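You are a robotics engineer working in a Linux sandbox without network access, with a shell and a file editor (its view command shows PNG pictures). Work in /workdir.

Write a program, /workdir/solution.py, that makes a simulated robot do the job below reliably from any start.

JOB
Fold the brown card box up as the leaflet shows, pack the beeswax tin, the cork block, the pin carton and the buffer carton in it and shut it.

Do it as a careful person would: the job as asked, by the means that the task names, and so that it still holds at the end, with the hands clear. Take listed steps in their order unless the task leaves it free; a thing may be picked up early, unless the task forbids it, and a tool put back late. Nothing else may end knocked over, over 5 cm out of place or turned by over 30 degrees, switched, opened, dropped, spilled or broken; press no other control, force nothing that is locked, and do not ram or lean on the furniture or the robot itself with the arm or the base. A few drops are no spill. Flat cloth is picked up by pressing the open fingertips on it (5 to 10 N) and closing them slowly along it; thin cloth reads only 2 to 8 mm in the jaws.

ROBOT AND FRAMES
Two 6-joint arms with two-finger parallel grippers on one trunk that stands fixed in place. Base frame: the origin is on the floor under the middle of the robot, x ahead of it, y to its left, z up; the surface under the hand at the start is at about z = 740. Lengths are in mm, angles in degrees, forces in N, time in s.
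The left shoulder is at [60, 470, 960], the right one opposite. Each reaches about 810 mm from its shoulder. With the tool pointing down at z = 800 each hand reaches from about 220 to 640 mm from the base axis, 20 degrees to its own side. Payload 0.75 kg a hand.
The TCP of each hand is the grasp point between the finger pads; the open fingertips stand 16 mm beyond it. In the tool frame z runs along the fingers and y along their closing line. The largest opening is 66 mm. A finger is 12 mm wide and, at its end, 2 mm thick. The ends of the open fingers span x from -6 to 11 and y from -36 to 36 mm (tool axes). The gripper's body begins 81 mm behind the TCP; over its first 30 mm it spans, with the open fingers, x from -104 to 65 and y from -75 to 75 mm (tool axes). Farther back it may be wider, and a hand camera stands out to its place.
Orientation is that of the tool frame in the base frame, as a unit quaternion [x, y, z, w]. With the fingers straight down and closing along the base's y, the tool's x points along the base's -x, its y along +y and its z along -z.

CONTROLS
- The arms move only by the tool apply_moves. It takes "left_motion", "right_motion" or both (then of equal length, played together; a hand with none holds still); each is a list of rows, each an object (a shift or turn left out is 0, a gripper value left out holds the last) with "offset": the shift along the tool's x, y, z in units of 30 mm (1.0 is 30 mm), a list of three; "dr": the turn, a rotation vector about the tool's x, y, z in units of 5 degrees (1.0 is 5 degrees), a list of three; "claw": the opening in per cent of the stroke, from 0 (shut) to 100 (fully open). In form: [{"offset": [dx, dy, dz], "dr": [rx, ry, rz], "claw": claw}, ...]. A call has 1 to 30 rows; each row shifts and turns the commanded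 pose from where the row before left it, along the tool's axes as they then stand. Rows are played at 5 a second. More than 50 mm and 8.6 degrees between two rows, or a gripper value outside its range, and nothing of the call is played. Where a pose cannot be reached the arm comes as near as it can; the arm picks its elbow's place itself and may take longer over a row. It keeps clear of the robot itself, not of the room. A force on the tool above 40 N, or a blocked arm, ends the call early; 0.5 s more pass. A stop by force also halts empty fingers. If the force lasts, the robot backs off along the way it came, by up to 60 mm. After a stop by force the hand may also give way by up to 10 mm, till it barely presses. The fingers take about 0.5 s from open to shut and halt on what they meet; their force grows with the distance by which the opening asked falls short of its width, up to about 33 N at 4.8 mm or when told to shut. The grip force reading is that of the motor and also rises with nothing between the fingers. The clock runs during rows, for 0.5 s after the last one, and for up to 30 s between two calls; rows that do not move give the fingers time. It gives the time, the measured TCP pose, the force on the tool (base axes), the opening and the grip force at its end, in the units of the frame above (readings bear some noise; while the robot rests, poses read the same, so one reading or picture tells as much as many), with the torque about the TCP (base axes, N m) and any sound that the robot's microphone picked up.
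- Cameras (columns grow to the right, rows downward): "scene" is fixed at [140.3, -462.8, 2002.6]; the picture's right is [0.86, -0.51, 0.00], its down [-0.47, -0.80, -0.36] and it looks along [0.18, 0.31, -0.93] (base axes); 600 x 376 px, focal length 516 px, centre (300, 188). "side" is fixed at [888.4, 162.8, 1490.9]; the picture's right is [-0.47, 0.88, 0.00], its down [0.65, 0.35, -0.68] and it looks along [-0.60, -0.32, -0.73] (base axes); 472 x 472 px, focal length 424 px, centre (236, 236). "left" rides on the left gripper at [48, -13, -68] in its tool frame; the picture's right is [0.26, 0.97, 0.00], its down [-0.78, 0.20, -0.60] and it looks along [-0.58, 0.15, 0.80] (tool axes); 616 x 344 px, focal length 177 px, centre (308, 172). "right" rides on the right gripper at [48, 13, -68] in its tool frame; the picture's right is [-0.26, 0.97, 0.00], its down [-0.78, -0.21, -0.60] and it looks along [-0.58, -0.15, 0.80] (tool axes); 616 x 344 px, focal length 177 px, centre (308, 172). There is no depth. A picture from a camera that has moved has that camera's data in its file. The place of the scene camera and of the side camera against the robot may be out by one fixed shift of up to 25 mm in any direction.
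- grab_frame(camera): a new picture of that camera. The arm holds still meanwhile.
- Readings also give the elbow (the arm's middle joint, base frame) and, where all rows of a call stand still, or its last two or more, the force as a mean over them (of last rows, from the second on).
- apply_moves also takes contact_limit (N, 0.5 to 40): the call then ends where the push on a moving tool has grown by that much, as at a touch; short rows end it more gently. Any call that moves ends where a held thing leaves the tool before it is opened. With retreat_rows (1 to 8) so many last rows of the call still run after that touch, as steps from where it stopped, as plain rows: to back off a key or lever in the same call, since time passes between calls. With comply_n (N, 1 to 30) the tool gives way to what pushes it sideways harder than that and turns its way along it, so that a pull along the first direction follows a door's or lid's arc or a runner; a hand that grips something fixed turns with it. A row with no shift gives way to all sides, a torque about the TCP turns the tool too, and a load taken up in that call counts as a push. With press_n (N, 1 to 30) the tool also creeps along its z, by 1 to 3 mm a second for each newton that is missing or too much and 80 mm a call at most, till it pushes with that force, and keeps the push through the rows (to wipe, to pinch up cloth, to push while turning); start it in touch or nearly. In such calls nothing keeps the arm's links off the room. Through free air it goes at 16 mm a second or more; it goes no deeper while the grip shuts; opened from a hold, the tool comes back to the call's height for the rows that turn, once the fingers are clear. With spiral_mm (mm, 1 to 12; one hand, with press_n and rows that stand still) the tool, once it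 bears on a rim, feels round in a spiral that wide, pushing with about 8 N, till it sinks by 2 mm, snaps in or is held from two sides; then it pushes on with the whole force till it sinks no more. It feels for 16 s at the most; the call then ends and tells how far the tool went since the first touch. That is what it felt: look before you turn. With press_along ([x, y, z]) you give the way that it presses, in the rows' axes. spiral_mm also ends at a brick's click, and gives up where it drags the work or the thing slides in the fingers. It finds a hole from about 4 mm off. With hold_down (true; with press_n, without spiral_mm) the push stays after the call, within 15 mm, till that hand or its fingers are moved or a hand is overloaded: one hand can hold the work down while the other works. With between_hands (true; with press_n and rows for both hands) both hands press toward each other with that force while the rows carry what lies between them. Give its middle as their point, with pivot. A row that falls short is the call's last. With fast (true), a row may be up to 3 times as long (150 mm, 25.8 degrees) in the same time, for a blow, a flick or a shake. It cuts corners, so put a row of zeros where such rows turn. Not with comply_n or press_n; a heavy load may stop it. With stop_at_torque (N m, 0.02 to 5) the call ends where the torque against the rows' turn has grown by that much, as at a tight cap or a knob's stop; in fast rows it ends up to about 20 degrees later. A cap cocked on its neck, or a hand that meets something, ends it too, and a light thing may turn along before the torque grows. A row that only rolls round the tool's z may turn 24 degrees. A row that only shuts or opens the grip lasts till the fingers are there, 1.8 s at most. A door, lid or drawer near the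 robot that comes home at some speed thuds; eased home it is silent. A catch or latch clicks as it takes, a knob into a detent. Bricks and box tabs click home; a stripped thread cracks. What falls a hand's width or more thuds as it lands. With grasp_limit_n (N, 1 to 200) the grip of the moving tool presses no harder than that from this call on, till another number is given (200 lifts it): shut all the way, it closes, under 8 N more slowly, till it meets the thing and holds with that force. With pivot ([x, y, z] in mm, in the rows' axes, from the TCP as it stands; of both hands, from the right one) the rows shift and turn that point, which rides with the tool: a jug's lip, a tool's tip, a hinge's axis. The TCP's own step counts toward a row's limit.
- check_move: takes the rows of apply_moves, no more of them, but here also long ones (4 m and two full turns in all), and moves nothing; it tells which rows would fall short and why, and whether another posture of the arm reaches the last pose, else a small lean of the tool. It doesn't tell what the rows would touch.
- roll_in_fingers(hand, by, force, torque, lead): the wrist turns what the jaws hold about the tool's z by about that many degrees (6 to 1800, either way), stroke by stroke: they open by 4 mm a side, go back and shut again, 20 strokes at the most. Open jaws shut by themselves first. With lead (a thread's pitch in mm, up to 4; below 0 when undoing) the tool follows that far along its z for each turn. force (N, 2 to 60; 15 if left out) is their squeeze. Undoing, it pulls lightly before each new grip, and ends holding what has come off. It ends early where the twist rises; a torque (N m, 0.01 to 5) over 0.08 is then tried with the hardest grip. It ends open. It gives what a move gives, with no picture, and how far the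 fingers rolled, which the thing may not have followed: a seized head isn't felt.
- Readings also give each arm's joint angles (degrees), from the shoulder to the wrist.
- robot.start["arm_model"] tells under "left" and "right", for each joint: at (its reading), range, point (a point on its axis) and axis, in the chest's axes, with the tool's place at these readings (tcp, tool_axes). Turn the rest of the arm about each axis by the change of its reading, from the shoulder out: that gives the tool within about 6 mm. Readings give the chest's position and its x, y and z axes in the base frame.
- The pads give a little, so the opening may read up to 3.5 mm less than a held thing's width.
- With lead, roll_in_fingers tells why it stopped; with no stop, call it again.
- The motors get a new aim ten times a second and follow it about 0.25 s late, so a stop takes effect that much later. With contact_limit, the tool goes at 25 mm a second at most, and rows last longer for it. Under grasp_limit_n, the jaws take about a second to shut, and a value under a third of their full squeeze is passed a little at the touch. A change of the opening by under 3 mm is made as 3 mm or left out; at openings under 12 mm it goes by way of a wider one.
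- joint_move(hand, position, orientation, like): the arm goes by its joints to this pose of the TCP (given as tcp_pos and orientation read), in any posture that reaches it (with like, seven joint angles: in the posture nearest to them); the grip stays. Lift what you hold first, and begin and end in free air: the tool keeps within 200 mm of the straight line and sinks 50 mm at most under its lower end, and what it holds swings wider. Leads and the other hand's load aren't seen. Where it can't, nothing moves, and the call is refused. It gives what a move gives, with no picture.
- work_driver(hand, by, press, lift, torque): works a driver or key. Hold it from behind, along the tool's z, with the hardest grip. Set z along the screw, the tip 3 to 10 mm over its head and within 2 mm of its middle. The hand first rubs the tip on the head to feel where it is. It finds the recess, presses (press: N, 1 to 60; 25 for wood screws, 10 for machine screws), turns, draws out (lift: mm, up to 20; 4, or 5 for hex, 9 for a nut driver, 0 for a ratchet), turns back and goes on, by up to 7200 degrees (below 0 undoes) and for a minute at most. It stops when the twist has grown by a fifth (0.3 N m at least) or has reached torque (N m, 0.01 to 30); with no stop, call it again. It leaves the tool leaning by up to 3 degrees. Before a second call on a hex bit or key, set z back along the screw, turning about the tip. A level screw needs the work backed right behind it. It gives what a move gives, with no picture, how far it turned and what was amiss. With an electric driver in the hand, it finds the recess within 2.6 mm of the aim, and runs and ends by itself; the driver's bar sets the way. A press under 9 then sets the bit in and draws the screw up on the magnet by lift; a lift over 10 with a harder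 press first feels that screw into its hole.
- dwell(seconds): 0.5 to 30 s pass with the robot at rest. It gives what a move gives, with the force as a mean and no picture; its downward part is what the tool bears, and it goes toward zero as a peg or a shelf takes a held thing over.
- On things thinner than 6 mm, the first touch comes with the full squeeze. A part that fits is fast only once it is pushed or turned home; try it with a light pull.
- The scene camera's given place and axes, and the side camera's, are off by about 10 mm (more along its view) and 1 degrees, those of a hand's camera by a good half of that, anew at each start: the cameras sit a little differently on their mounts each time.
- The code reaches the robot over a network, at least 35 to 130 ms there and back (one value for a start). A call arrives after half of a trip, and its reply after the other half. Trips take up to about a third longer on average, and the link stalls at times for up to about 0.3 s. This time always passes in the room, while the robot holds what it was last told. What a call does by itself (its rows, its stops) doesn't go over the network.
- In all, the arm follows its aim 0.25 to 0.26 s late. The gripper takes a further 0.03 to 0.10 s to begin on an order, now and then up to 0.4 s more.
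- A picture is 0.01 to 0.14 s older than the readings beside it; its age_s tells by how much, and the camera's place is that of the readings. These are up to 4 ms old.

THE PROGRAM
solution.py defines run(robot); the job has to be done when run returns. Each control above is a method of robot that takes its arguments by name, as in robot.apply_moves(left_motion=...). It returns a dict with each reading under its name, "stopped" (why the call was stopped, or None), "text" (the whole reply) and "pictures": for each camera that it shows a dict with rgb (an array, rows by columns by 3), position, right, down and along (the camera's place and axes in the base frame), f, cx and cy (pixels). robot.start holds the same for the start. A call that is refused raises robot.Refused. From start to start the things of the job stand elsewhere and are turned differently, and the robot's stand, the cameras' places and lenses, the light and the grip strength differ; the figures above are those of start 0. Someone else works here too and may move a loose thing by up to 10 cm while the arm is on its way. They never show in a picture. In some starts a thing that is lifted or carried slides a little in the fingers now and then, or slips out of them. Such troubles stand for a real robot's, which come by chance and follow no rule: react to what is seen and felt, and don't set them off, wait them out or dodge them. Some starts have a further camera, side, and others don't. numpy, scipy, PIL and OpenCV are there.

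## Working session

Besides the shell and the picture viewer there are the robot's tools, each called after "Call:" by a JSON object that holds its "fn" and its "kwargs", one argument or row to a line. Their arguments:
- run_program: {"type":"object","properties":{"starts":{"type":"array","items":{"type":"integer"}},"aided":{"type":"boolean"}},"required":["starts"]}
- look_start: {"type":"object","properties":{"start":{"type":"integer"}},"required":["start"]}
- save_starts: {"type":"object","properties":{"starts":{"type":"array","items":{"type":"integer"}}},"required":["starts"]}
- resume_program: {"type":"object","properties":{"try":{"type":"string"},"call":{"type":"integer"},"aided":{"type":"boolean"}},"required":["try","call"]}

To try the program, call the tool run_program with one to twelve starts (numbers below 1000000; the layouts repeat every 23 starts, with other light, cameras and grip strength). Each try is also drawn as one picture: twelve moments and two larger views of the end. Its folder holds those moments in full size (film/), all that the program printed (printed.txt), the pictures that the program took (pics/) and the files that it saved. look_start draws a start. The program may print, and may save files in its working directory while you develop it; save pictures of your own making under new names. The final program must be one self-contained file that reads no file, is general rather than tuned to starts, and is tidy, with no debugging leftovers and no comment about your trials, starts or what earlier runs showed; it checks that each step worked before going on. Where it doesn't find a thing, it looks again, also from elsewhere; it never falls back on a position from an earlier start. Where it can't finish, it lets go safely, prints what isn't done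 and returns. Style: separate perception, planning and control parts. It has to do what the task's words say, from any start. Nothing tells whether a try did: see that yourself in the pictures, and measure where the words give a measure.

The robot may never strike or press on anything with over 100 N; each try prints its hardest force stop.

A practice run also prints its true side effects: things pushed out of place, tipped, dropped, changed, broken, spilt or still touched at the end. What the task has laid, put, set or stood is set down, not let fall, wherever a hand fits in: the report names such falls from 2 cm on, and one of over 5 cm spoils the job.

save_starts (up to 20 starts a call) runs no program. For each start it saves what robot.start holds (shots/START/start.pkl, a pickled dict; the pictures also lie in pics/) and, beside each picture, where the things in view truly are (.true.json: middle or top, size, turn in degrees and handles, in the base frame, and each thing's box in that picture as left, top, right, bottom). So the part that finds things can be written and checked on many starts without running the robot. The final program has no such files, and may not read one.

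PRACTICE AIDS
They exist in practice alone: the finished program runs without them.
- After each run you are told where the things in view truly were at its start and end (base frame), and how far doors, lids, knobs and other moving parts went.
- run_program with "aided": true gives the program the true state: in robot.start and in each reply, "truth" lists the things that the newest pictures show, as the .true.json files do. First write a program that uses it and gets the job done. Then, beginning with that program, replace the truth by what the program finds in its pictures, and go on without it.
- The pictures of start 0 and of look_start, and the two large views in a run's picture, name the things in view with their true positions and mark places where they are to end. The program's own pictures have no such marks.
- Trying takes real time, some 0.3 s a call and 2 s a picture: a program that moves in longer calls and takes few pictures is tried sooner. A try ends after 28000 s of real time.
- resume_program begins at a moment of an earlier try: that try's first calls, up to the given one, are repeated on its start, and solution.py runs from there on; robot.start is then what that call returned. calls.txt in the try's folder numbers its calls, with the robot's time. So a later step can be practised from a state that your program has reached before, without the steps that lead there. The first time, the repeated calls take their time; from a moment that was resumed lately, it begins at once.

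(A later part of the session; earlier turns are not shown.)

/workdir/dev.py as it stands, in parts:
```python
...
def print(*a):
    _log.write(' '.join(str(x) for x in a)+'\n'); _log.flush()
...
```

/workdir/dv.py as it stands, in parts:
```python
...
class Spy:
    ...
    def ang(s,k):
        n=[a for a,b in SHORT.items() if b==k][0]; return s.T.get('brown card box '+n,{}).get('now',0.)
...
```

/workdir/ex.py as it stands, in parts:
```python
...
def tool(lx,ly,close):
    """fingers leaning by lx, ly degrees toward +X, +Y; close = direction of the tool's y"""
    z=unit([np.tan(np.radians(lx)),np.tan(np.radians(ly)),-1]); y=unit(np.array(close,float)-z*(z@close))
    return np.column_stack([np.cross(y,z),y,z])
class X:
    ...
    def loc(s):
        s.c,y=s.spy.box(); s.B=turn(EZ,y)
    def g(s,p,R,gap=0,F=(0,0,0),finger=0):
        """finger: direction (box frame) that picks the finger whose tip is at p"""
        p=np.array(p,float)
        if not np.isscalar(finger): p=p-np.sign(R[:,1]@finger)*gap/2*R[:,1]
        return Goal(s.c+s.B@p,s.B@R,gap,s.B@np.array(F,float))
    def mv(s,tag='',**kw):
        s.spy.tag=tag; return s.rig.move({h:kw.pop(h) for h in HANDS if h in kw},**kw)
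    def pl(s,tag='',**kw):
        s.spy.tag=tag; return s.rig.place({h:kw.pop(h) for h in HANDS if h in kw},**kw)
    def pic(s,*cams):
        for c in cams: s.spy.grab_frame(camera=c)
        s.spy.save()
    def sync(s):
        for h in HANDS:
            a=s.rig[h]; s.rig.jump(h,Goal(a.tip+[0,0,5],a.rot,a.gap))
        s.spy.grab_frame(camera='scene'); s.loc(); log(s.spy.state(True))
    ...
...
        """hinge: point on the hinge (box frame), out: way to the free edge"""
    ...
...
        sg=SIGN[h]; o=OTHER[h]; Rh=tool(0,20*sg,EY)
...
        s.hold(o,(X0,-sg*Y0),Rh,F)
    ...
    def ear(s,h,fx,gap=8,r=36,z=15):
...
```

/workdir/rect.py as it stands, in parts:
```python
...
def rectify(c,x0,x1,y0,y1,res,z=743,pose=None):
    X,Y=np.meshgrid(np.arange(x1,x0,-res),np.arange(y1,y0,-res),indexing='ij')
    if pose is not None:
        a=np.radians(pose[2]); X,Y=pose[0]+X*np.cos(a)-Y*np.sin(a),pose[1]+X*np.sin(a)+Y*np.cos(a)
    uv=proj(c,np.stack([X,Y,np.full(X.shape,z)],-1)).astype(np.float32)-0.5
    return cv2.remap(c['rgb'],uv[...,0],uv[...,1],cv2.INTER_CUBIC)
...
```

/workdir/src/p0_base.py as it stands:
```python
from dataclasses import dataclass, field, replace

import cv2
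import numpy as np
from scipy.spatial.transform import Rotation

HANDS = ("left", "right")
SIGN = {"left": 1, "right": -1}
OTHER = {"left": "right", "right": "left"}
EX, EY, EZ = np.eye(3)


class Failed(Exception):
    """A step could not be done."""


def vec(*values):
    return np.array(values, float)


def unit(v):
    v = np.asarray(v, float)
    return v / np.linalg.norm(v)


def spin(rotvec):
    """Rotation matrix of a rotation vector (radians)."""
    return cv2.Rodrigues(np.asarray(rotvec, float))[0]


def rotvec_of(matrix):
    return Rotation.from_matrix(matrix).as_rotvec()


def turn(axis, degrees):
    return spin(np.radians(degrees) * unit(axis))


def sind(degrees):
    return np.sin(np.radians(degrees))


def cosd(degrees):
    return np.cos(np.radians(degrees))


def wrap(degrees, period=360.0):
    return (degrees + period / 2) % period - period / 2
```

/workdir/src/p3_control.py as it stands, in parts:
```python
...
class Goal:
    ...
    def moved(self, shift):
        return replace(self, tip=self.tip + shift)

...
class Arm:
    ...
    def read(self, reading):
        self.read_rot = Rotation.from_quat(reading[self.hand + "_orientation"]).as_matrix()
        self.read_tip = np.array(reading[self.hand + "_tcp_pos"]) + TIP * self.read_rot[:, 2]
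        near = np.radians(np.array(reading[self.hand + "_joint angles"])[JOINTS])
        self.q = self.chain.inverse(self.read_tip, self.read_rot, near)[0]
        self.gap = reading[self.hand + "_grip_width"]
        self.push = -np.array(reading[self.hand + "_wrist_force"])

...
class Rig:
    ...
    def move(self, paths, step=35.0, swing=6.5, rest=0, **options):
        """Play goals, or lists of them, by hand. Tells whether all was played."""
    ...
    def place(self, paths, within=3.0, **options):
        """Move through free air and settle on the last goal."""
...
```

```bash
cd /workdir; cat dv.py; cat ex.py; cat solution.py; cat mont.py; cat L; ls runs* 2>/dev/null | head -40
```

```text
"""development harness: logs every call"""
import sys,pickle,os
sys.path.insert(0,'/workdir/src')
from p0_base import *
import p3_control as C
from p3_control import Goal,Rig
np.set_printoptions(precision=1,suppress=True,linewidth=200)
SHORT={'left side':'LS','right side':'RS','left front ear':'LFE','right front ear':'RFE','left back ear':'LBE','right back ear':'RBE','front wall':'FW','wall top':'WT','inner wall':'IW','back wall':'BW','lid':'LID','lid flap':'FLAP','left lid wing':'LW','right lid wing':'RW'}
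_log=open('log.txt','w')
def log(*a):
    _log.write(' '.join(str(x) for x in a)+'\n'); _log.flush()
def f(v,n=0): return '('+','.join('%.*f'%(n,x) for x in v)+')'
class Spy:
    def __init__(s,robot,n0=0):
        s.r=robot; s.start=dict(robot.start); s.Refused=robot.Refused; s.n=n0; s.T={}; s.rig=None; s.tag=''; s.old={}; s.pics=[]; s.quiet=False; s.finger={}; s.rec=[]
        if 'arm_model' not in s.start: s.start['arm_model']=pickle.load(open('/workdir/shots/0/start.pkl','rb'))['arm_model']
        s.upd(s.start)
    def upd(s,r):
        s.now={t['name']:t for t in r.get('truth',[])}; s.T.update(s.now)
    def ang(s,k):
        n=[a for a,b in SHORT.items() if b==k][0]; return s.T.get('brown card box '+n,{}).get('now',0.)
    def box(s):
        b=s.T['brown card box']; return vec(b['centre'][0],b['centre'][1],740.),b['yaw']+90
    def state(s,all=False):
        new={}
        b=s.T.get('brown card box')
        if b: new['box']='%g,%g,%g/y%g/t%g'%(*b['centre'],b['yaw']+90,b['tilt'])
        for k,v in SHORT.items():
            if 'brown card box '+k in s.T: new[v]=('%.1f' if 0.4<abs(s.T['brown card box '+k]['now'])<20 else '%.0f')%(s.T['brown card box '+k]['now']+1e-3)
        o=' '.join('%s=%s'%(k,v) for k,v in new.items() if (all or s.old.get(k,'0')!=v) and not (v=='-0' and s.old.get(k,'0')=='0'))
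        s.old={k:('0' if v=='-0' else v) for k,v in new.items()}; return o
    def __getattr__(s,name):
        fn=getattr(s.r,name)
        def call(**kw):
            r=fn(**kw); s.n+=1; s.upd(r); o='#%d %s'%(s.n,s.tag); s.tag=''
            if name=='grab_frame':
                o+=' pic '+kw['camera']
                if s.rig: s.pics.append(dict(n=s.n,cam=kw['camera'],pic=r['pictures'][kw['camera']],truth=dict(s.T),now=list(s.now),reading={k:v for k,v in s.rig.reading.items() if k not in('pictures','text','truth','arm_model')}))
            elif s.rig:
                for h in HANDS:
                    if h+'_motion' in kw or kw.get('hand')==h:
                        a=s.rig[h]; R=Rotation.from_quat(r[h+'_orientation']).as_matrix(); tip=np.array(r[h+'_tcp_pos'])+16*R[:,2]+a.shift
                        c,y=s.box() if 'brown card box' in s.T else (np.zeros(3),0); B=turn(EZ,-y)
                        fg=s.finger.get(h); off=0 if fg is None else np.sign(R[:,1]@B.T@fg)*r[h+'_grip_width']/2*R[:,1]
                        o+=' %s%s e%s P%s %s'%(h[0].upper(),f(B@(tip+off-c),1 if fg is not None else 0),f(B@(tip-a.goal.tip),1),f(-B@np.array(r[h+'_wrist_force'])),'' if r[h+'_grip_width']>64.5 or r[h+'_grip_width']<1 else 'w%.0f'%r[h+'_grip_width'])
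                extra=[l for l in r['text'].split('\n') if l and not l.startswith(('left','right','time','chest','stops so','stopped'))]
                o+=' '+' '.join(extra)[:200]
            st=s.state()
            if s.rig and name=='apply_moves':
                s.rec.append({h:dict(c=s.rig[h].command,s=s.rig[h].slip.copy(),Fff=s.rig[h].goal.force,moved=h+'_motion' in kw,opt=[k for k in kw if 'motion' not in k],stopped=r['stopped'],**{k:r[h+'_'+k] for k in('tcp_pos','orientation','wrist_force','moment','joint angles')}) for h in HANDS})
            if not s.quiet or r['stopped']: log(o,'|',st,(r['stopped'] or '')[:90])
            return r
        return call
    def save(s): pickle.dump((s.start['arm_model'],s.rec),open('rec.pkl','wb')); pickle.dump(s.pics,open('pics.pkl','wb'))
from dv import *
def tool(lx,ly,close):
    """fingers leaning by lx, ly degrees toward +X, +Y; close = direction of the tool's y"""
    z=unit([np.tan(np.radians(lx)),np.tan(np.radians(ly)),-1]); y=unit(np.array(close,float)-z*(z@close))
    return np.column_stack([np.cross(y,z),y,z])
class X:
    def __init__(s,robot,n0=0):
        s.spy=Spy(robot,n0); s.rig=Rig(s.spy); s.spy.rig=s.rig; s.loc()
    def loc(s):
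        s.c,y=s.spy.box(); s.B=turn(EZ,y)
    def g(s,p,R,gap=0,F=(0,0,0),finger=0):
        """finger: direction (box frame) that picks the finger whose tip is at p"""
        p=np.array(p,float)
        if not np.isscalar(finger): p=p-np.sign(R[:,1]@finger)*gap/2*R[:,1]
        return Goal(s.c+s.B@p,s.B@R,gap,s.B@np.array(F,float))
    def mv(s,tag='',**kw):
        s.spy.tag=tag; return s.rig.move({h:kw.pop(h) for h in HANDS if h in kw},**kw)
    def pl(s,tag='',**kw):
        s.spy.tag=tag; return s.rig.place({h:kw.pop(h) for h in HANDS if h in kw},**kw)
    def pic(s,*cams):
        for c in cams: s.spy.grab_frame(camera=c)
        s.spy.save()
    def sync(s):
        for h in HANDS:
            a=s.rig[h]; s.rig.jump(h,Goal(a.tip+[0,0,5],a.rot,a.gap))
        s.spy.grab_frame(camera='scene'); s.loc(); log(s.spy.state(True))
    def feel(s,tag,h,*a,**kw):
        s.spy.tag=tag; return s.rig.feel(h,*a,**kw)
    def hold(s,h,p,R,F=20):
        p=vec(p[0],p[1],3); a=s.rig[h]
        s.pl('hold',**{h:s.g(p+[0,0,7],R)})
        s.spy.tag='touch'; s.rig.land(h); s.spy.tag='press'; s.rig.press(h,F)
        s.loc()
    def lift(s,h,z=70):
        a=s.rig[h]; g=replace(a.goal,force=np.zeros(3))
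        s.pl('lift',within=9,**{h:[g,g.moved(vec(0,0,740+z-g.tip[2]))]})
    def scoop(s,h,hinge,out,r,k,top=45,tilt=12,N=9):
        """hinge: point on the hinge (box frame), out: way to the free edge"""
        hinge0=hinge=vec(hinge[0],hinge[1],0); out=np.array(out,float); a=s.rig[h]; s.spy.finger={h:out}
        R=tool(-tilt*out[0],-tilt*out[1],out if out@EY>=0 else -out); P=hinge+(r+9)*out
        s.pl('over',**{h:[s.g(P+40*EZ,R,66,finger=out),s.g(P+7*EZ,R,66,finger=out)]})
        s.spy.tag='land'; s.rig.land(h)
        dz=a.tip[2]-s.g(P,R,66,finger=out).tip[2]; hinge=hinge+dz*EZ; P=P+dz*EZ
        s.feel('push',h,[s.g(P-11*out,R,66,finger=out),s.g(P-11*out,R,66,-N/2*out,out),s.g(P-11*out,R,66,-N*out,out)],step=1.5,rest=2)
        hinge=hinge+((a.tip-a.goal.tip)@(s.B@out)-2)*out
        def at(th,f=1):
            e=out*cosd(th)+EZ*sind(th); n=-out*sind(th)+EZ*cosd(th)
            return s.g(hinge+r*e,R,66,f*((1.0+0.8*k*min(th,7.5+0.425*th)/r*1000)*n-N*e),out)
        s.mv('arc',step=5,**{h:[at(t) for t in np.linspace(0,top,9)]})
        p=s.B.T@(a.tip-s.c)+np.sign(R[:,1]@out)*33*R[:,1]; th=np.degrees(np.arcsin(np.clip((p[2]-dz)/r,0,1)))
        off=(p-hinge0)@out-r*cosd(th); log('theta %.0f hinge off %.1f dz %.1f'%(th,off,dz)); s.c=s.c+s.B@(np.clip(off,-8,8)*out+dz*EZ)
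        hinge=hinge-np.clip(off,-8,8)*out-dz*EZ
        s.pl('off',within=9,step=10,**{h:[at(top,0),at(top,0).moved(s.B@(20*out+10*EZ))]})
    def sweep(s,h,hinge,out,r0,k,peak,stops=(),r=33):
        hinge=vec(hinge[0],hinge[1],1.5); out=np.array(out,float); a=s.rig[h]; s.spy.finger={h:out}
        R=tool(-30*out[0],-30*out[1],out if out@EY>=0 else -out)
        s.pl('over',**{h:[s.g(hinge+(r0+10)*out+25*EZ,R,66,finger=out)]})
        def at(th,f=1):
            e=out*cosd(th)+EZ*sind(th); n=-out*sind(th)+EZ*cosd(th)
            return s.g(hinge+r*e-1.5*n,R,66,f*(k*(7.5+0.425*th)/r*1000*np.clip((th-10)/40,0,1)*n),out)
        s.mv('under',step=6,**{h:[s.g(hinge+(r0+8)*out+3*EZ,R,66,finger=out),at(6)]})
        t0=6
        for b in (*stops,peak):
            s.mv('arc%d'%b,step=6,**{h:[at(t) for t in np.linspace(t0,b,int((b-t0)/10)+2)[1:]]}); t0=b
        s.pl('back',within=9,step=12,**{h:[at(t,0) for t in np.linspace(peak,55,5)]+[at(55,0).moved(s.B@(8*out+50*EZ))]})
        s.spy.finger={}
    def take_hold(s,h,X0=0,Y0=45,F=23):
        sg=SIGN[h]; o=OTHER[h]; Rh=tool(0,20*sg,EY)
        s.pl('ready',within=9,**{o:s.g((X0,-sg*Y0,80),Rh),h:s.g((X0,sg*158,80),tool(0,-12*sg,EY),66,finger=sg*EY)})
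        s.hold(o,(X0,-sg*Y0),Rh,F)
    def side(s,h,peak=160):
        sg=SIGN[h]; s.take_hold(h)
        s.scoop(h,(0,sg*106.5),sg*EY,43.2,0.0062)
        s.sweep(h,(0,sg*106.5),sg*EY,43.2,0.0062,peak,(90,130,145))
        s.lift(OTHER[h])
    def ear(s,h,fx,gap=8,r=36,z=15):
        sg=SIGN[h]; R=tool(-15 if fx<0 else 0,0,EY); inn=-sg*EY; s.spy.finger={h:inn}
        def at(ph):
            p=vec(fx*(58.3+r*cosd(ph)),sg*(106.5-r*sind(ph)),z)
            return s.g(p,R,np.clip(140-sg*p[1],0,66),finger=inn)
        s.pl('over',**{h:[at(-70).moved(60*EZ)]})
        s.mv('down',**{h:[at(-70)]},step=15)
        s.mv('ear0',**{h:[at(p) for p in range(-55,1,18)]},step=10)
        s.mv('ear90',**{h:[at(p) for p in range(15,91,15)]},step=10)
        s.mv('ear140',**{h:[at(p) for p in range(105,141,17)]},step=10)
        s.mv('pinch',**{h:[s.g((fx*28,sg*104,z),R,gap)]},step=4,rest=3)
        s.mv('open',**{h:[s.g((fx*28,sg*100,z),R,40),s.g((fx*20,sg*100,70),R,40)]},step=15)
        s.spy.finger={}
import sys; sys.path.insert(0,'/workdir')
from ex import *
def run(robot):
    x=X(robot); x.sync()
    x.side('left'); x.pic('scene','left','right'); x.loc()
    x.side('right',150); x.pic('scene','left','right','side'); x.loc()
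    for h in('right','left'):
        x.take_hold(h); x.ear(h,-1); x.lift(OTHER[h]); x.pic('scene','left','right','side'); x.loc()
import sys,cv2,glob,numpy as np
# usage: mont.py run out cols scale name... ; name = prefix of pic e.g. 003_right or index list
run=sorted(glob.glob('runs/%s*'%sys.argv[1]))[-1]; cols=int(sys.argv[2]); sc=float(sys.argv[3])
fs=[]
for n in sys.argv[4:]:
    crop=None
    if '@' in n: n,c=n.split('@'); crop=[int(v) for v in c.split(',')]
    for f in sorted(glob.glob(f'{run}/pics/{n}*.png')+glob.glob(f'{run}/{n}*.png')): fs.append((f,crop))
ims=[]
for f,crop in fs:
    im=cv2.imread(f)
    if crop: im=im[crop[1]:crop[3],crop[0]:crop[2]]
    im=cv2.resize(im,None,fx=sc,fy=sc,interpolation=cv2.INTER_CUBIC if sc>1 else cv2.INTER_AREA)
    cv2.putText(im,f.split('/')[-1][:-4],(3,14),0,0.5,(0,0,255),1); ims.append(im)
h=max(i.shape[0] for i in ims); w=max(i.shape[1] for i in ims)
ims=[cv2.copyMakeBorder(i,0,h-i.shape[0],0,w-i.shape[1],0) for i in ims]
while len(ims)%cols: ims.append(np.zeros_like(ims[0]))
cv2.imwrite('v/a.png',np.vstack([np.hstack(ims[i:i+cols]) for i in range(0,len(ims),cols)])); print(len(fs),'pics')
#!/bin/bash
d=$(ls -d /workdir/runs/${1:-}* | tail -1); cat $d/log.txt
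003_start0
004_start18
005_start18
006_start18
007_start18
008_start18
009_start19
009_start2
009_start7
010_start18
011_start18
012_start19
012_start2
013_start19
014_start18
015_start19
016_start18
017_start18
018_start18
```

```bash
cd /workdir; ./L 018; ls runs/018_start18 runs/018_start18/pics runs/018_start18/film; tail -30 runs/018_start18/calls.txt
```

```text
#1  L(34,141,264) e(-0.9,1.5,-1.8) P(3,-4,2)   | box=319,-54,741/y5/t0 
#2  R(18,-172,290) e(-1.6,-1.3,-0.6) P(3,2,1)   |  
#3  pic scene |  
box=319,-54,741/y5/t0 LS=0 RS=0 LFE=0 RFE=0 LBE=0 RBE=0 FW=0 BW=0 LW=0
#4 ready L(-0,127,87) e(-0.1,0.8,0.3) P(-1,-0,-0)  R(-1,-45,78) e(-1.0,-0.5,-1.7) P(-1,-1,-3)   |  
#5 hold R(-1,-45,10) e(-1.2,0.3,0.2) P(-0,1,-1)   |  
#6 touch R(-2,-46,1) e(-1.7,0.3,-8.5) P(1,2,-7)   | box=319,-53,741/y5/t0 
#7 press R(-2,-46,1) e(-1.6,0.5,-0.2) P(-2,-3,-21)   |  
#8 over L(-0.4,157.6,5.3) e(-0.4,-1.0,-1.7) P(-0,1,-1)   |  
#9 land L(-0.4,157.4,-1.1) e(-0.3,-1.3,-8.1) P(0,-1,-6)   |  
#10 push L(0.3,152.3,-0.8) e(4.6,2.4,0.5) P(4,-20,-0)   | box=321,-55,741/y4/t0 LS=0.5 
#11 arc L(1.9,142.8,27.8) e(6.1,2.4,-1.4) P(2,-15,-5)   | box=321,-56,741/y4/t0 LS=42 
theta 42 hinge off 1.2 dz -1.1
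#12 off L(-4.5,159.0,37.7) e(0.0,-1.5,-1.7) P(-2,3,2)   | LS=21 
#13 over L(-4.1,164.1,25.0) e(0.4,0.1,-0.3) P(-3,3,1)   |  
#14 under L(-2.7,143.0,1.2) e(1.7,-0.8,-1.2) P(1,-2,-1)   |  
#15 arc90 L(-1.8,105.5,37.2) e(1.6,-6.5,4.3) P(0,-6,-1)   | LS=91 
#16 arc130 L(-7.2,85.3,26.4) e(-4.3,-5.4,-0.2) P(-0,-4,-3)   | LS=128 
#17 arc145 L(-8.4,81.4,19.8) e(-5.4,-3.2,-0.7) P(3,-9,-14)   | LS=140 LFE=-8.9 LBE=-8.9 
#18 arc160 L(-8.6,78.0,15.5) e(-5.7,-2.2,2.3) P(6,-14,-23)   | LS=150 LFE=-37 LBE=-37 
#19 back L(-5.2,140.0,77.0) e(-1.0,1.0,0.4) P(-1,2,2)   | LS=80 LFE=-26 LBE=-26 
#20 lift R(-1,-42,70) e(0.7,1.7,-0.5) P(-0,0,2)   | box=322,-55,741/y4/t0 
#21  pic scene |  
#22  pic left |  
#23  pic right |  
#24 ready L(1,46,79) e(0.7,1.3,-1.3) P(1,-3,-1)  R(-1,-126,87) e(-0.5,-0.3,-0.1) P(-3,-2,2)   |  
#25 hold L(1,46,10) e(1.5,0.8,0.1) P(-1,-0,-1)   |  
#26 touch L(1,46,-1) e(0.4,-0.7,-11.4) P(0,-2,-8)   | box=322,-57,741/y4/t0 
#27 press L(1,46,-1) e(0.4,-0.2,0.1) P(-3,6,-20)   | box=322,-56,741/y4/t0 
#28 over R(0.1,-158.3,7.3) e(0.1,0.2,0.2) P(-2,-0,-1)   |  
#29 land R(-0.3,-158.8,-0.3) e(-0.1,-0.3,-7.4) P(2,3,-11)   |  
#30 push R(-0.4,-149.1,0.5) e(3.7,1.4,1.2) P(3,14,-3)   | box=323,-53,741/y5/t0 
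#31 arc R(-0.1,-140.6,24.2) e(4.0,-4.2,-5.9) P(1,13,-2)   | RS=35 
theta 35 hinge off -4.3 dz -0.4
#32 off R(-4.8,-155.0,35.2) e(-1.1,1.2,-5.0) P(-2,-2,3)   | RS=12.5 
#33 over R(-2.0,-157.0,25.0) e(1.5,1.0,-1.0) P(-0,-0,-1)   |  
#34 under R(1.2,-144.0,2.3) e(5.3,-6.0,-0.7) P(3,5,-1)   | RS=21 
#35 arc90 R(-8.3,-94.5,38.2) e(-5.5,11.6,4.7) P(2,5,-2)   | RS=113 
#36 arc130 R(-8.3,-76.1,28.3) e(-5.7,8.5,1.2) P(2,7,-9)   | RS=139 RFE=-7.4 RBE=-7.4 
#37 arc145 R(-7.9,-72.5,23.2) e(-5.1,5.9,2.1) P(6,11,-19)   | RS=148 RFE=-28 RBE=-28 
#38 arc150 R(-8.2,-70.3,19.3) e(-5.5,6.3,0.3) P(1,4,-14)   | RS=154 RFE=-53 RBE=-53 
#39 back R(-3.7,-134.3,78.5) e(-0.1,-1.3,1.2) P(0,-1,3)   | RS=82 RFE=-29 RBE=-29 
#40 lift L(-1,44,69) e(-0.8,0.4,-1.1) P(0,0,2)   | box=323,-54,741/y5/t0 
#41  pic scene |  
#42  pic left |  
#43  pic right |  
#44  pic side |  
#45 ready L(-1,46,78) e(-0.6,1.2,-1.7) P(-1,0,3)  R(0,-126,86) e(0.2,-0.6,-0.4) P(2,2,-1)   |  
#46 hold L(0,44,9) e(0.4,-0.6,-0.8) P(0,0,-2)   |  
#47 touch L(-0,44,-2) e(-0.2,-1.3,-11.6) P(2,-5,-7)   |  
#48 press L(0,44,-2) e(0.1,-1.0,0.1) P(-3,7,-21)   |  
#49 over R(-68.0,-141.6,74.4) e(2.6,-1.3,-0.6) P(1,2,-0)   |  
#50 down R(-70.6,-140.3,15.7) e(0.0,-0.0,0.7) P(-0,-0,-2)   |  
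#51 ear0 R(-93.3,-107.4,15.5) e(0.9,0.0,0.6) P(2,3,-2) w32  | RS=107 RFE=5.4 
#52 ear90 R(-91.4,-94.3,11.8) e(-18.9,-14.0,-2.0) P(19,22,-17) w63  | box=334,-45,742/y5/t1 RS=135 RFE=3.1 FW=-2.5 WT=0.5 IW=1.6 BW=0.8 
#53 ear140 R(-91.9,-94.3,12.3) e(-27.1,0.4,-2.2) P(23,15,-13) w55  | box=347,-38,742/y8/t1 RS=134 RFE=2.8 FW=-2.1 IW=1.2 BW=0.7 
#54 pinch R(-92.1,-97.3,13.4) e(-17.2,8.0,-1.5) P(15,5,-5) w7  | box=353,-37,741/y13/t0 LS=79 RS=125 RFE=1.3 FW=-0 WT=-0 IW=0.5 BW=0 
#55 open R(-93.6,-99.7,24.8) e(-20.7,-16.1,-43.6) P(1,1,2) w40  | box=358,-36,746/y15/t2 LS=81 RS=119 RFE=-4.2 IW=0.6 BW=0.5 stopped in row 5 (right hand): the arm was blocked (hand on something outside); the comman
#56 lift L(-0,43,68) e(-0.7,1.1,-2.1) P(-0,-0,2)   | box=356,-34,746/y15/t2 LS=80 RS=115 RFE=-3.8 LBE=-25 
#57  pic scene |  
#58  pic left |  
#59  pic right |  
#60  pic side |  
#61 ready L(-3,56,88) e(-0.1,-0.4,1.3) P(0,5,1)  R(-91,-89,78) e(-5.0,3.6,-2.1) P(-1,0,2)   | box=365,49,801/y44/t20 LS=79 RS=93 LFE=-19.6 RFE=27 FW=1.0 IW=0.7 BW=-0.6 
#62 hold R(-91,-88,22) e(3.3,2.1,12.1) P(6,1,-20)   | box=368,53,774/y46/t14 RS=106 FW=-7.7 WT=12.0 IW=10.1 BW=-1.0 
#63  R(-91,-88,21) e(4.6,2.1,11.5) P(9,1,-26)   | box=369,54,768/y46/t11 RS=107 FW=-8.1 WT=12.1 IW=7.6 
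#64  R(-91,-88,20) e(6.1,2.2,10.3) P(14,1,-32)   | box=370,55,762/y46/t8 FW=-8.0 IW=4.5 
#65 touch R(-90,-91,21) e(-1.4,-0.6,10.7) P(-6,-1,-5)   | box=367,49,762/y45/t9 RS=101 FW=-4.1 WT=8.8 IW=4.8 BW=-1.2 
#66 press R(-92,-89,20) e(-4.9,-1.7,-0.6) P(-10,-1,-22)   | box=367,46,761/y45/t9 RFE=26 WT=8.5 IW=4.7 
#67 over L(-71.4,140.5,72.8) e(-0.7,0.1,-2.2) P(1,3,2)   | box=367,46,760/y45/t9 FW=-4.0 IW=4.5 
#68 down L(-71.1,141.9,13.2) e(-1.1,0.8,-1.8) P(0,-1,-2)   | box=367,45,760/y45/t9 RFE=25 FW=-3.9 IW=4.4 
#69 ear0 L(-91.6,108.7,13.6) e(1.9,0.8,-1.3) P(-2,-4,-2) w33  | LS=117 LFE=2.6 
#70 ear90 L(-92.2,99.5,12.6) e(-15.6,11.1,-1.7) P(3,-6,-1)   | box=389,33,754/y39/t3 LS=129 RS=107 LFE=9.2 FW=-7.2 WT=6.9 IW=4.1 
#71 ear140 L(-94.2,102.9,16.3) e(-12.1,-2.7,1.0) P(3,9,5) w58  | box=409,29,747/y29/t1 LS=112 RS=103 LFE=7.9 RFE=24 FW=-4.6 WT=3.3 IW=1.9 
#72 pinch L(-92.3,101.9,18.7) e(-8.4,-5.9,3.6) P(3,0,-4) w8  | box=400,39,748/y27/t1 LS=110 RS=104 LFE=11.0 RFE=23 WT=2.9 IW=2.2 
#73 open L(-92.6,96.3,67.5) e(-12.0,-2.9,-2.5) P(3,7,9) w40  | box=410,30,770/y24/t14 LS=103 RS=116 LFE=9.6 RFE=24 FW=-10.7 WT=1.4 IW=5.5 
#74 lift R(-90,-91,68) e(-0.7,-8.9,-2.1) P(0,1,2)   | box=420,32,793/y22/t4 LS=109 RS=106 LFE=14.9 RFE=22 FW=-5.2 WT=0 IW=1.3 
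#75  R(-89,-90,70) e(0.6,-7.5,-0.4) P(-3,1,2)   | box=420,33,793/y22/t5 LS=110 RS=105 LFE=16.4 RFE=23 FW=-5.0 
#76  pic scene | box=420,33,794/y22/t5 
#77  pic left |  
#78  pic right |  
#79  pic side | LFE=16.5 
runs/018_start18:
calls.txt
film
film.png
log.txt
pics
pics.pkl
printed.txt
rec.pkl
solution.py

runs/018_start18/film:
00_0s.png
01_7s.png
02_21s.png
03_33s.png
04_41s.png
05_52s.png
06_64s.png
07_73s.png
08_84s.png
09_92s.png
10_104s.png
11_108s.png

runs/018_start18/pics:
000_left.json
000_left.png
000_right.json
000_right.png
000_scene.json
000_scene.png
000_side.json
000_side.png
003_scene.json
003_scene.png
026_scene.json
026_scene.png
027_left.json
027_left.png
028_right.json
028_right.png
051_scene.json
051_scene.png
052_left.json
052_left.png
053_right.json
053_right.png
054_side.json
054_side.png
070_scene.json
070_scene.png
071_left.json
071_left.png
072_right.json
072_right.png
073_side.json
073_side.png
092_scene.json
092_scene.png
093_left.json
093_left.png
094_right.json
094_right.png
095_side.json
095_side.png
50 75.2 s apply_moves
51 76.6 s apply_moves
52 78.4 s apply_moves
53 79.8 s apply_moves
54 81.6 s apply_moves
55 83.6 s apply_moves
56 85.0 s apply_moves
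57 85.1 s grab_frame
58 85.2 s grab_frame
59 85.3 s grab_frame
60 85.4 s grab_frame
61 87.0 s apply_moves
62 88.2 s apply_moves
63 89.0 s apply_moves
64 89.8 s apply_moves
65 92.0 s apply_moves
66 93.4 s apply_moves
67 95.4 s apply_moves
68 96.8 s apply_moves
69 98.2 s apply_moves
70 100.0 s apply_moves
71 101.9 s apply_moves
72 103.7 s apply_moves
73 105.3 s apply_moves
74 107.1 s apply_moves
75 107.9 s apply_moves
76 108.0 s grab_frame
77 108.0 s grab_frame
78 108.1 s grab_frame
79 108.2 s grab_frame
```

View /workdir/start0/pics/000_side.png

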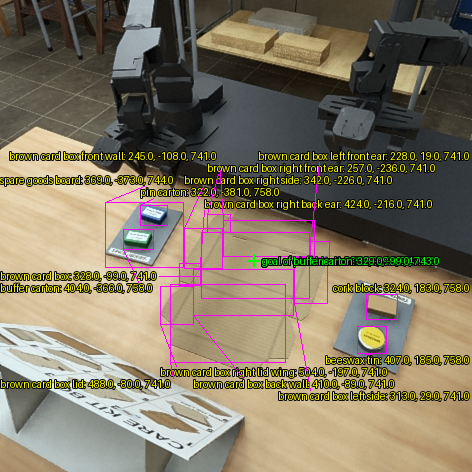

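```bash
cd /workdir; python mont.py 018 2 1.5 054_side@130,130,400,380 073_side@130,130,400,380; cp v/a.png v/b.png; python mont.py 018 2 1.2 052_left 053_right 071_left 072_right
```

```text
2 pics
4 pics
```

View /workdir/v/b.png

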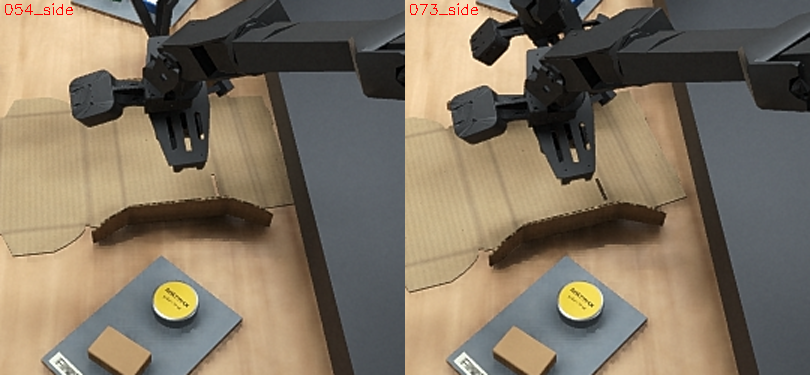

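View /workdir/v/a.png

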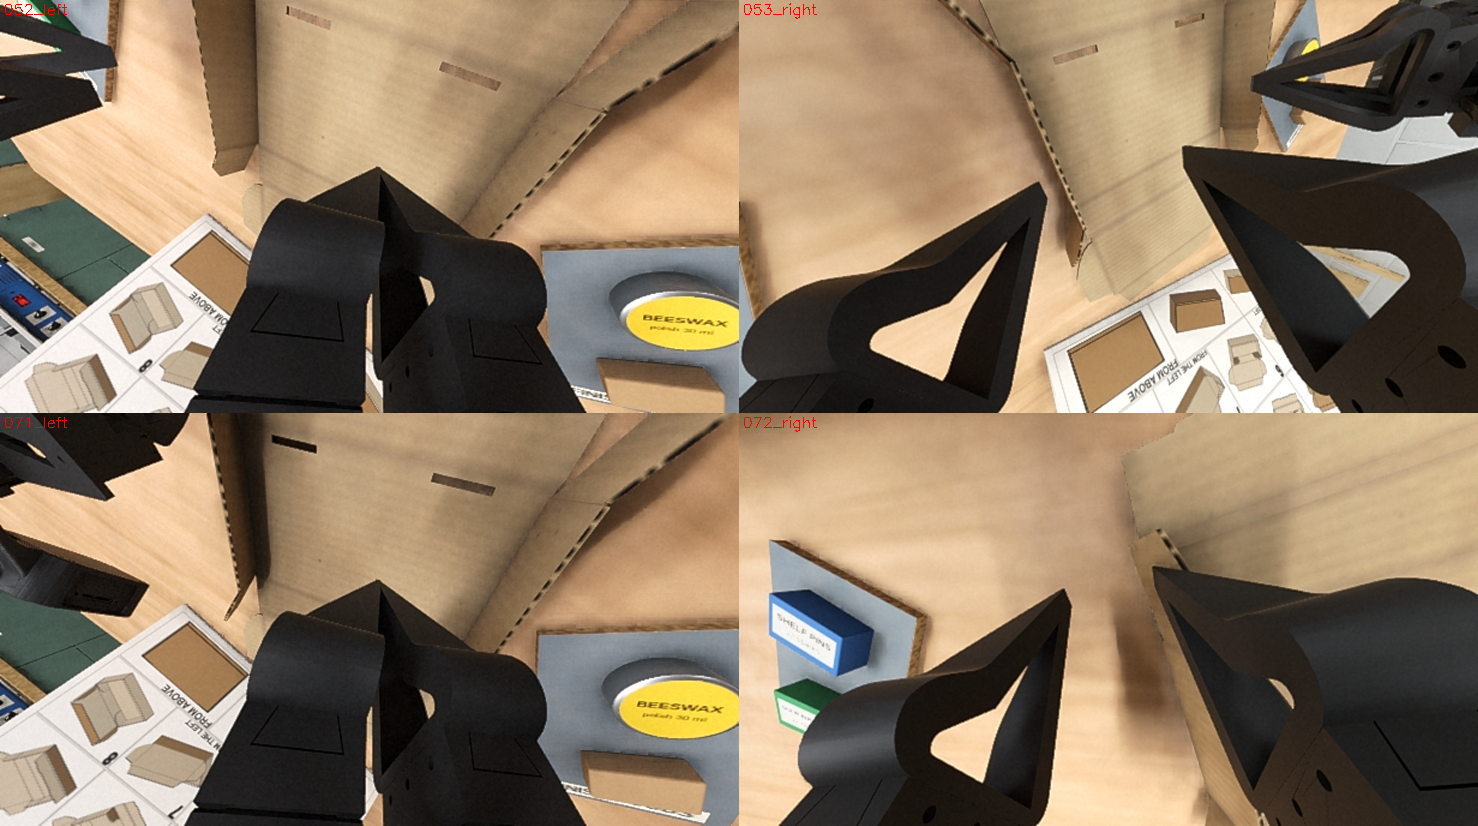

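```bash
cd /workdir; cat rect.py; python - <<'E'
import json,glob,pickle,numpy as np
for s in range(23):
    T={}
    for fn in glob.glob(f'shots/{s}/pics/*.true.json')+glob.glob(f'shots/{s}/*.true.json'):
        d=json.load(open(fn)); d=d if isinstance(d,list) else d.get('things',d)
        for t in d: T[t['name']]=t
    if s==0: print([k for k in T if 'card box ' not in k])
    o='%2d '%s
    for k,t in T.items():
        if 'card box ' in k or 'goal' in k: continue
        if any(w in k for w in('board','leaflet','card box')): o+=' %s(%d,%d,y%d)'%(k[:8],t['centre'][0],t['centre'][1],t['yaw'])
    print(o)
m=pickle.load(open('shots/0/start.pkl','rb'))['arm_model']; print(m['left']['range'],m['left']['axis'])
E
```

```text
import pickle,json,cv2,numpy as np
def proj(c,P):
    d=P-np.array(c['position']); z=d@np.array(c['along'])
    return np.stack([c['cx']+c['f']*(d@np.array(c['right']))/z,c['cy']+c['f']*(d@np.array(c['down']))/z],-1)
def rectify(c,x0,x1,y0,y1,res,z=743,pose=None):
    X,Y=np.meshgrid(np.arange(x1,x0,-res),np.arange(y1,y0,-res),indexing='ij')
    if pose is not None:
        a=np.radians(pose[2]); X,Y=pose[0]+X*np.cos(a)-Y*np.sin(a),pose[1]+X*np.sin(a)+Y*np.cos(a)
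    uv=proj(c,np.stack([X,Y,np.full(X.shape,z)],-1)).astype(np.float32)-0.5
    return cv2.remap(c['rgb'],uv[...,0],uv[...,1],cv2.INTER_CUBIC)
if __name__=='__main__':
    ims=[]
    for s in range(23):
        d=pickle.load(open(f'shots/{s}/start.pkl','rb'))
        im=rectify(d['pictures']['scene'],50,850,-520,440,2.5)[...,::-1].copy()
        for x in range(100,850,100): cv2.line(im,(0,int((850-x)/2.5)),(400,int((850-x)/2.5)),(255,0,0),1)
        cv2.line(im,(176,0),(176,400),(255,0,0),1)
        cv2.putText(im,str(s),(5,25),0,1,(0,0,255),2); ims.append(im)
    ims.append(ims[0]*0)
    cv2.imwrite('v/a.png',np.vstack([np.hstack(ims[i*5:i*5+5]) for i in range(4)]))
['brown card box', 'beeswax tin', 'cork block', 'pin carton', 'buffer carton', 'spare goods board']
 0  brown ca(328,-99,y-83) spare go(369,-373,y100)
 1  brown ca(257,-84,y-115) spare go(415,-395,y-129) finish g(427,207,y-47)
 2  brown ca(389,21,y-96) spare go(455,-306,y143)
 3  brown ca(317,-69,y-106) spare go(413,-366,y28)
 4  brown ca(364,-168,y-88) finish g(379,168,y-60)
 5  brown ca(261,-46,y-99) spare go(396,-355,y-115)
 6  brown ca(269,-83,y-101) finish g(389,181,y-144)
 7  brown ca(319,-68,y-92) spare go(329,-357,y-2)
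 8  brown ca(290,7,y-103) spare go(415,-263,y-105) finish g(387,275,y-124)
 9  brown ca(337,-117,y-81) finish g(443,218,y15)
10  brown ca(280,-70,y-64) spare go(393,-348,y-72) finish g(431,260,y116)
11  brown ca(370,13,y-67) spare go(518,-239,y40)
12  brown ca(367,-39,y-112) spare go(357,-324,y-44)
13  brown ca(313,-140,y-60) spare go(337,-388,y78) finish g(412,153,y-103)
14  brown ca(322,-123,y-82) spare go(404,-361,y-72) finish g(355,212,y2)
15  brown ca(314,-58,y-70) spare go(387,-395,y-53) finish g(394,194,y-84)
16  brown ca(361,-98,y-70) spare go(376,-367,y177)
17  brown ca(394,-70,y-71) spare go(498,-310,y-14)
18  brown ca(319,-54,y-85) finish g(360,216,y134)
19  brown ca(401,5,y-92)
20  brown ca(342,4,y-64) finish g(422,313,y144)
21  brown ca(281,-66,y-70) spare go(303,-349,y-167) finish g(336,227,y-87)
22  brown ca(354,11,y-119) spare go(338,-265,y-91)
[[-175.0, 175.0], [-104.0, 70.0], [0.0, 0.0], [2.0, 178.0], [-175.0, 175.0], [-105.0, 126.0], [-175.0, 175.0]] [[0.0, 0.0, -1.0], [0.8794, 0.476, 0.0], [0.0, 0.0, 0.0], [0.8794, 0.476, 0.0], [-0.4725, 0.8729, -0.1219], [0.8795, 0.4759, -0.001], [0.0097, -0.0157, 0.9998]]
```

```bash
cd /workdir; python - <<'E'
from rect import *
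ims=[]
for s in range(23):
    d=pickle.load(open(f'shots/{s}/start.pkl','rb'))
    im=rectify(d['pictures']['scene'],100,850,-520,440,3)[...,::-1].copy()
    for x in range(200,850,100): cv2.line(im,(0,int((850-x)/3)),(400,int((850-x)/3)),(255,0,0),1)
    cv2.putText(im,str(s),(5,25),0,1,(0,0,255),2); ims.append(im)
ims.append(ims[0]*0)
cv2.imwrite('v/a.png',np.vstack([np.hstack(ims[i*6:i*6+6]) for i in range(4)]))
E
```

```text
(no output)
```

View /workdir/v/a.png

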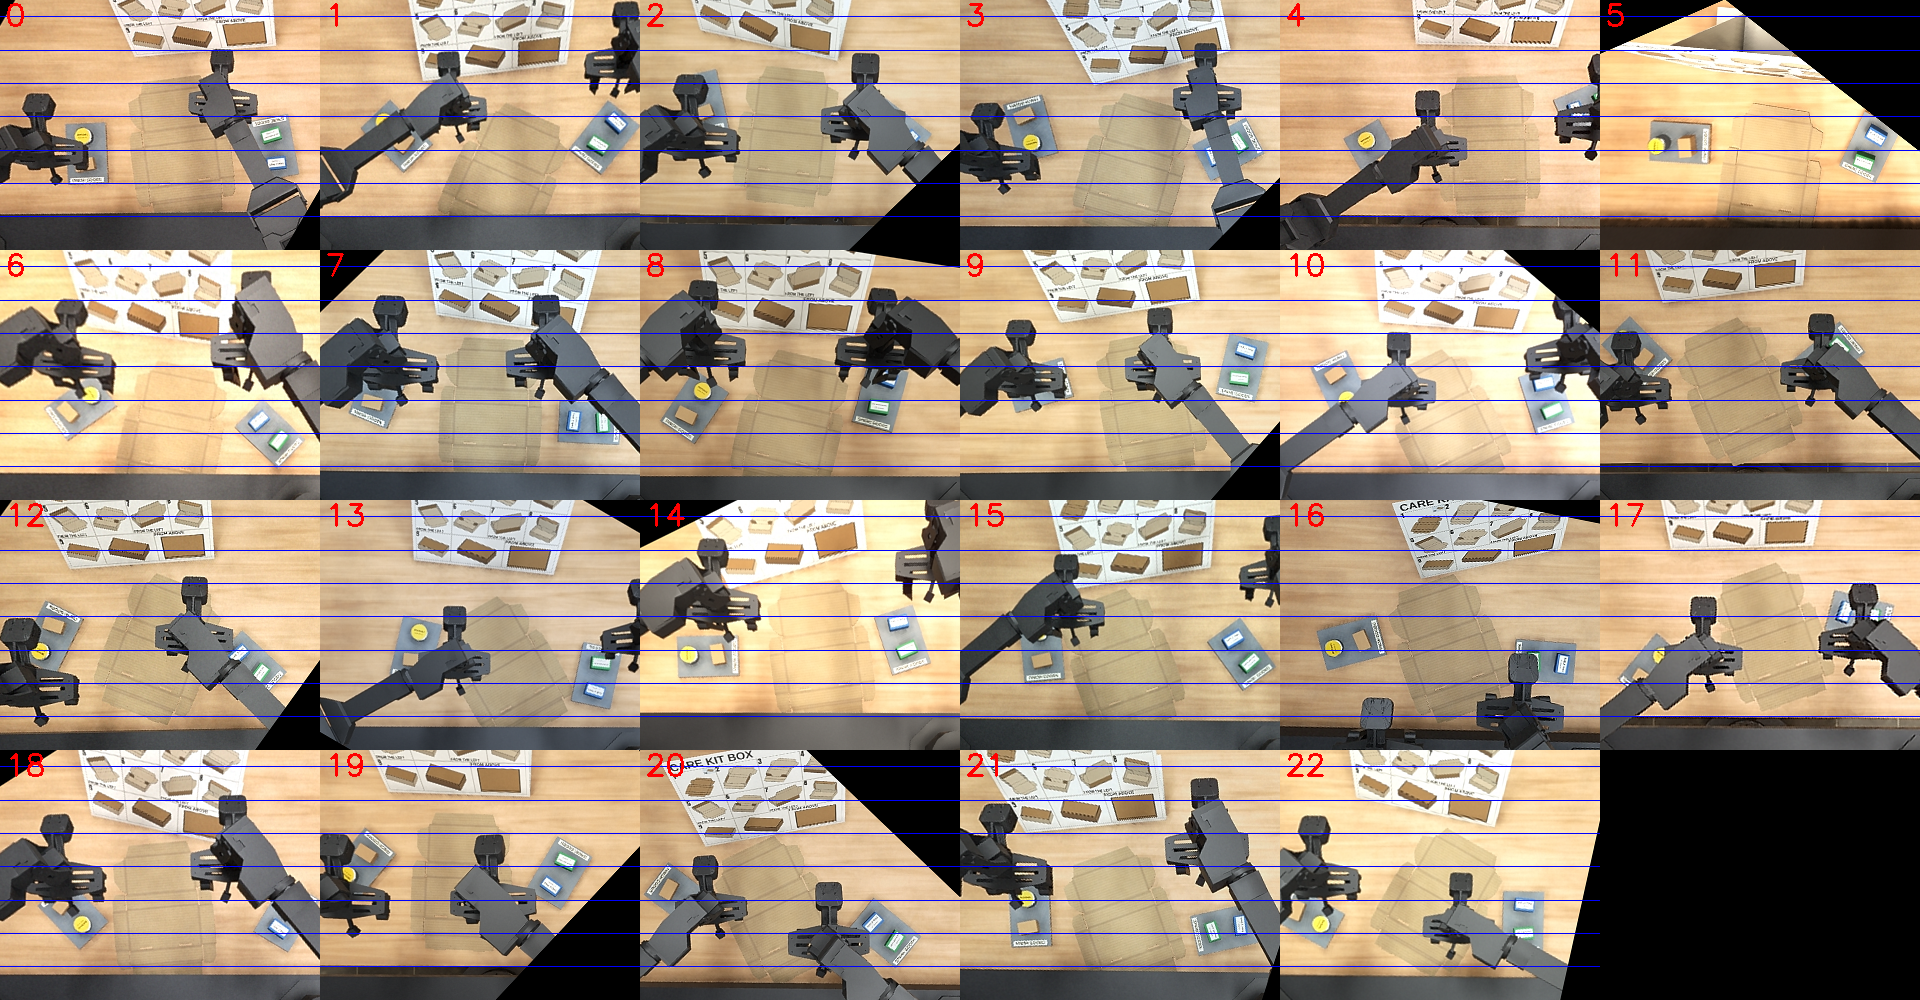

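```bash
cd /workdir; python - <<'E'
import re
s=open('ex.py').read()
s=s[:s.index("    def ear(s")]
s=s.replace("s.spy.tag=tag; return s.rig.move({h:kw.pop(h) for h in HANDS if h in kw},**kw)","s.spy.tag=tag; s.ok(s.rig.move({h:kw.pop(h) for h in HANDS if h in kw},**kw))")
s=s.replace("s.spy.tag=tag; return s.rig.place({h:kw.pop(h) for h in HANDS if h in kw},**kw)","s.spy.tag=tag; s.ok(s.rig.place({h:kw.pop(h) for h in HANDS if h in kw},**kw))")
s=s.replace("    def pic(s","    def ok(s,v):\n        if not v: s.pic('scene','left','right'); raise Failed('stopped')\n    def pic(s")
s=s.replace("""        t0=6
        for b in (*stops,peak):""","""        t0=6; s.at=at
        for b in (*stops,peak):""")
s+='''    def ear(s,h,fx,peak=150,r=30,z=24,lean=4,stops=(45,90,120)):
        sg=SIGN[h]; axis=turn(EX,-sg*lean)@EZ; root=vec(fx*58.3,sg*106.5,1.5); R0=turn(EX,-sg*lean)@tool(0,0,EY)
        def at(ph,gap=0,up=0):
            T=turn(axis,-sg*fx*ph); return s.g(root+T@(r*fx*EX)+(z+up)*axis,T@R0,gap)
        ph0=s.spy.ang(h[0].upper()+('FE' if fx<0 else 'BE'))
        s.pl('over',**{h:[at(ph0,50,50).moved(s.B@(6*sg*EY))]})
        s.mv('down',**{h:[at(ph0,50).moved(s.B@(6*sg*EY))]},step=15)
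        s.mv('grip',**{h:[at(ph0,20),at(ph0)]},rest=3)
        for b in (*stops,peak):
            s.mv('ear%d'%b,**{h:[at(p) for p in np.linspace(ph0,b,int((b-ph0)/12)+2)[1:]]}); ph0=b
        s.mv('back',**{h:[at(p) for p in np.linspace(peak,75,7)[1:]]})
        s.mv('open',**{h:[at(75,30)]},rest=3)
        s.pl('up',within=9,**{h:[at(75,30,60)]})
'''
open('ex.py','w').write(s)
E
cat > solution.py <<'E'
import sys; sys.path.insert(0,'/workdir')
from ex import *
def run(robot):
    x=X(robot); x.sync()
    h='left'; sg=1
    x.take_hold(h); x.scoop(h,(0,sg*106.5),sg*EY,43.2,0.0062)
    hinge=vec(0,106.5,1.5); out=EY; R=tool(0,-30,EY); r=33; x.spy.finger={h:out}
    def at(th,f=1):
        e=out*cosd(th)+EZ*sind(th); n=-out*sind(th)+EZ*cosd(th)
        return x.g(hinge+r*e-1.5*n,R,66,f*(0.0062*(7.5+0.425*th)/r*1000*np.clip((th-10)/40,0,1)*n),out)
    x.pl('over',left=[x.g(hinge+53*out+25*EZ,R,66,finger=out)])
    x.mv('under',step=6,left=[x.g(hinge+51*out+3*EZ,R,66,finger=out),at(6)])
    t0=6
    for w in (0,0,0,20,0):
        x.mv('arc',step=6,left=[at(t) for t in np.linspace(t0,125,10)[1:]])
        if w: x.spy.dwell(seconds=w)
        x.mv('back',step=12,left=[at(t,0) for t in np.linspace(125,45,6)]); t0=45
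    x.spy.dwell(seconds=20)
    x.pl('up',left=at(45,0).moved(vec(0,8,60)))
    x.spy.finger={}; x.loc()
    x.ear('left',-1); x.pic('scene','left','right','side')
E
```

```text
(no output)
```

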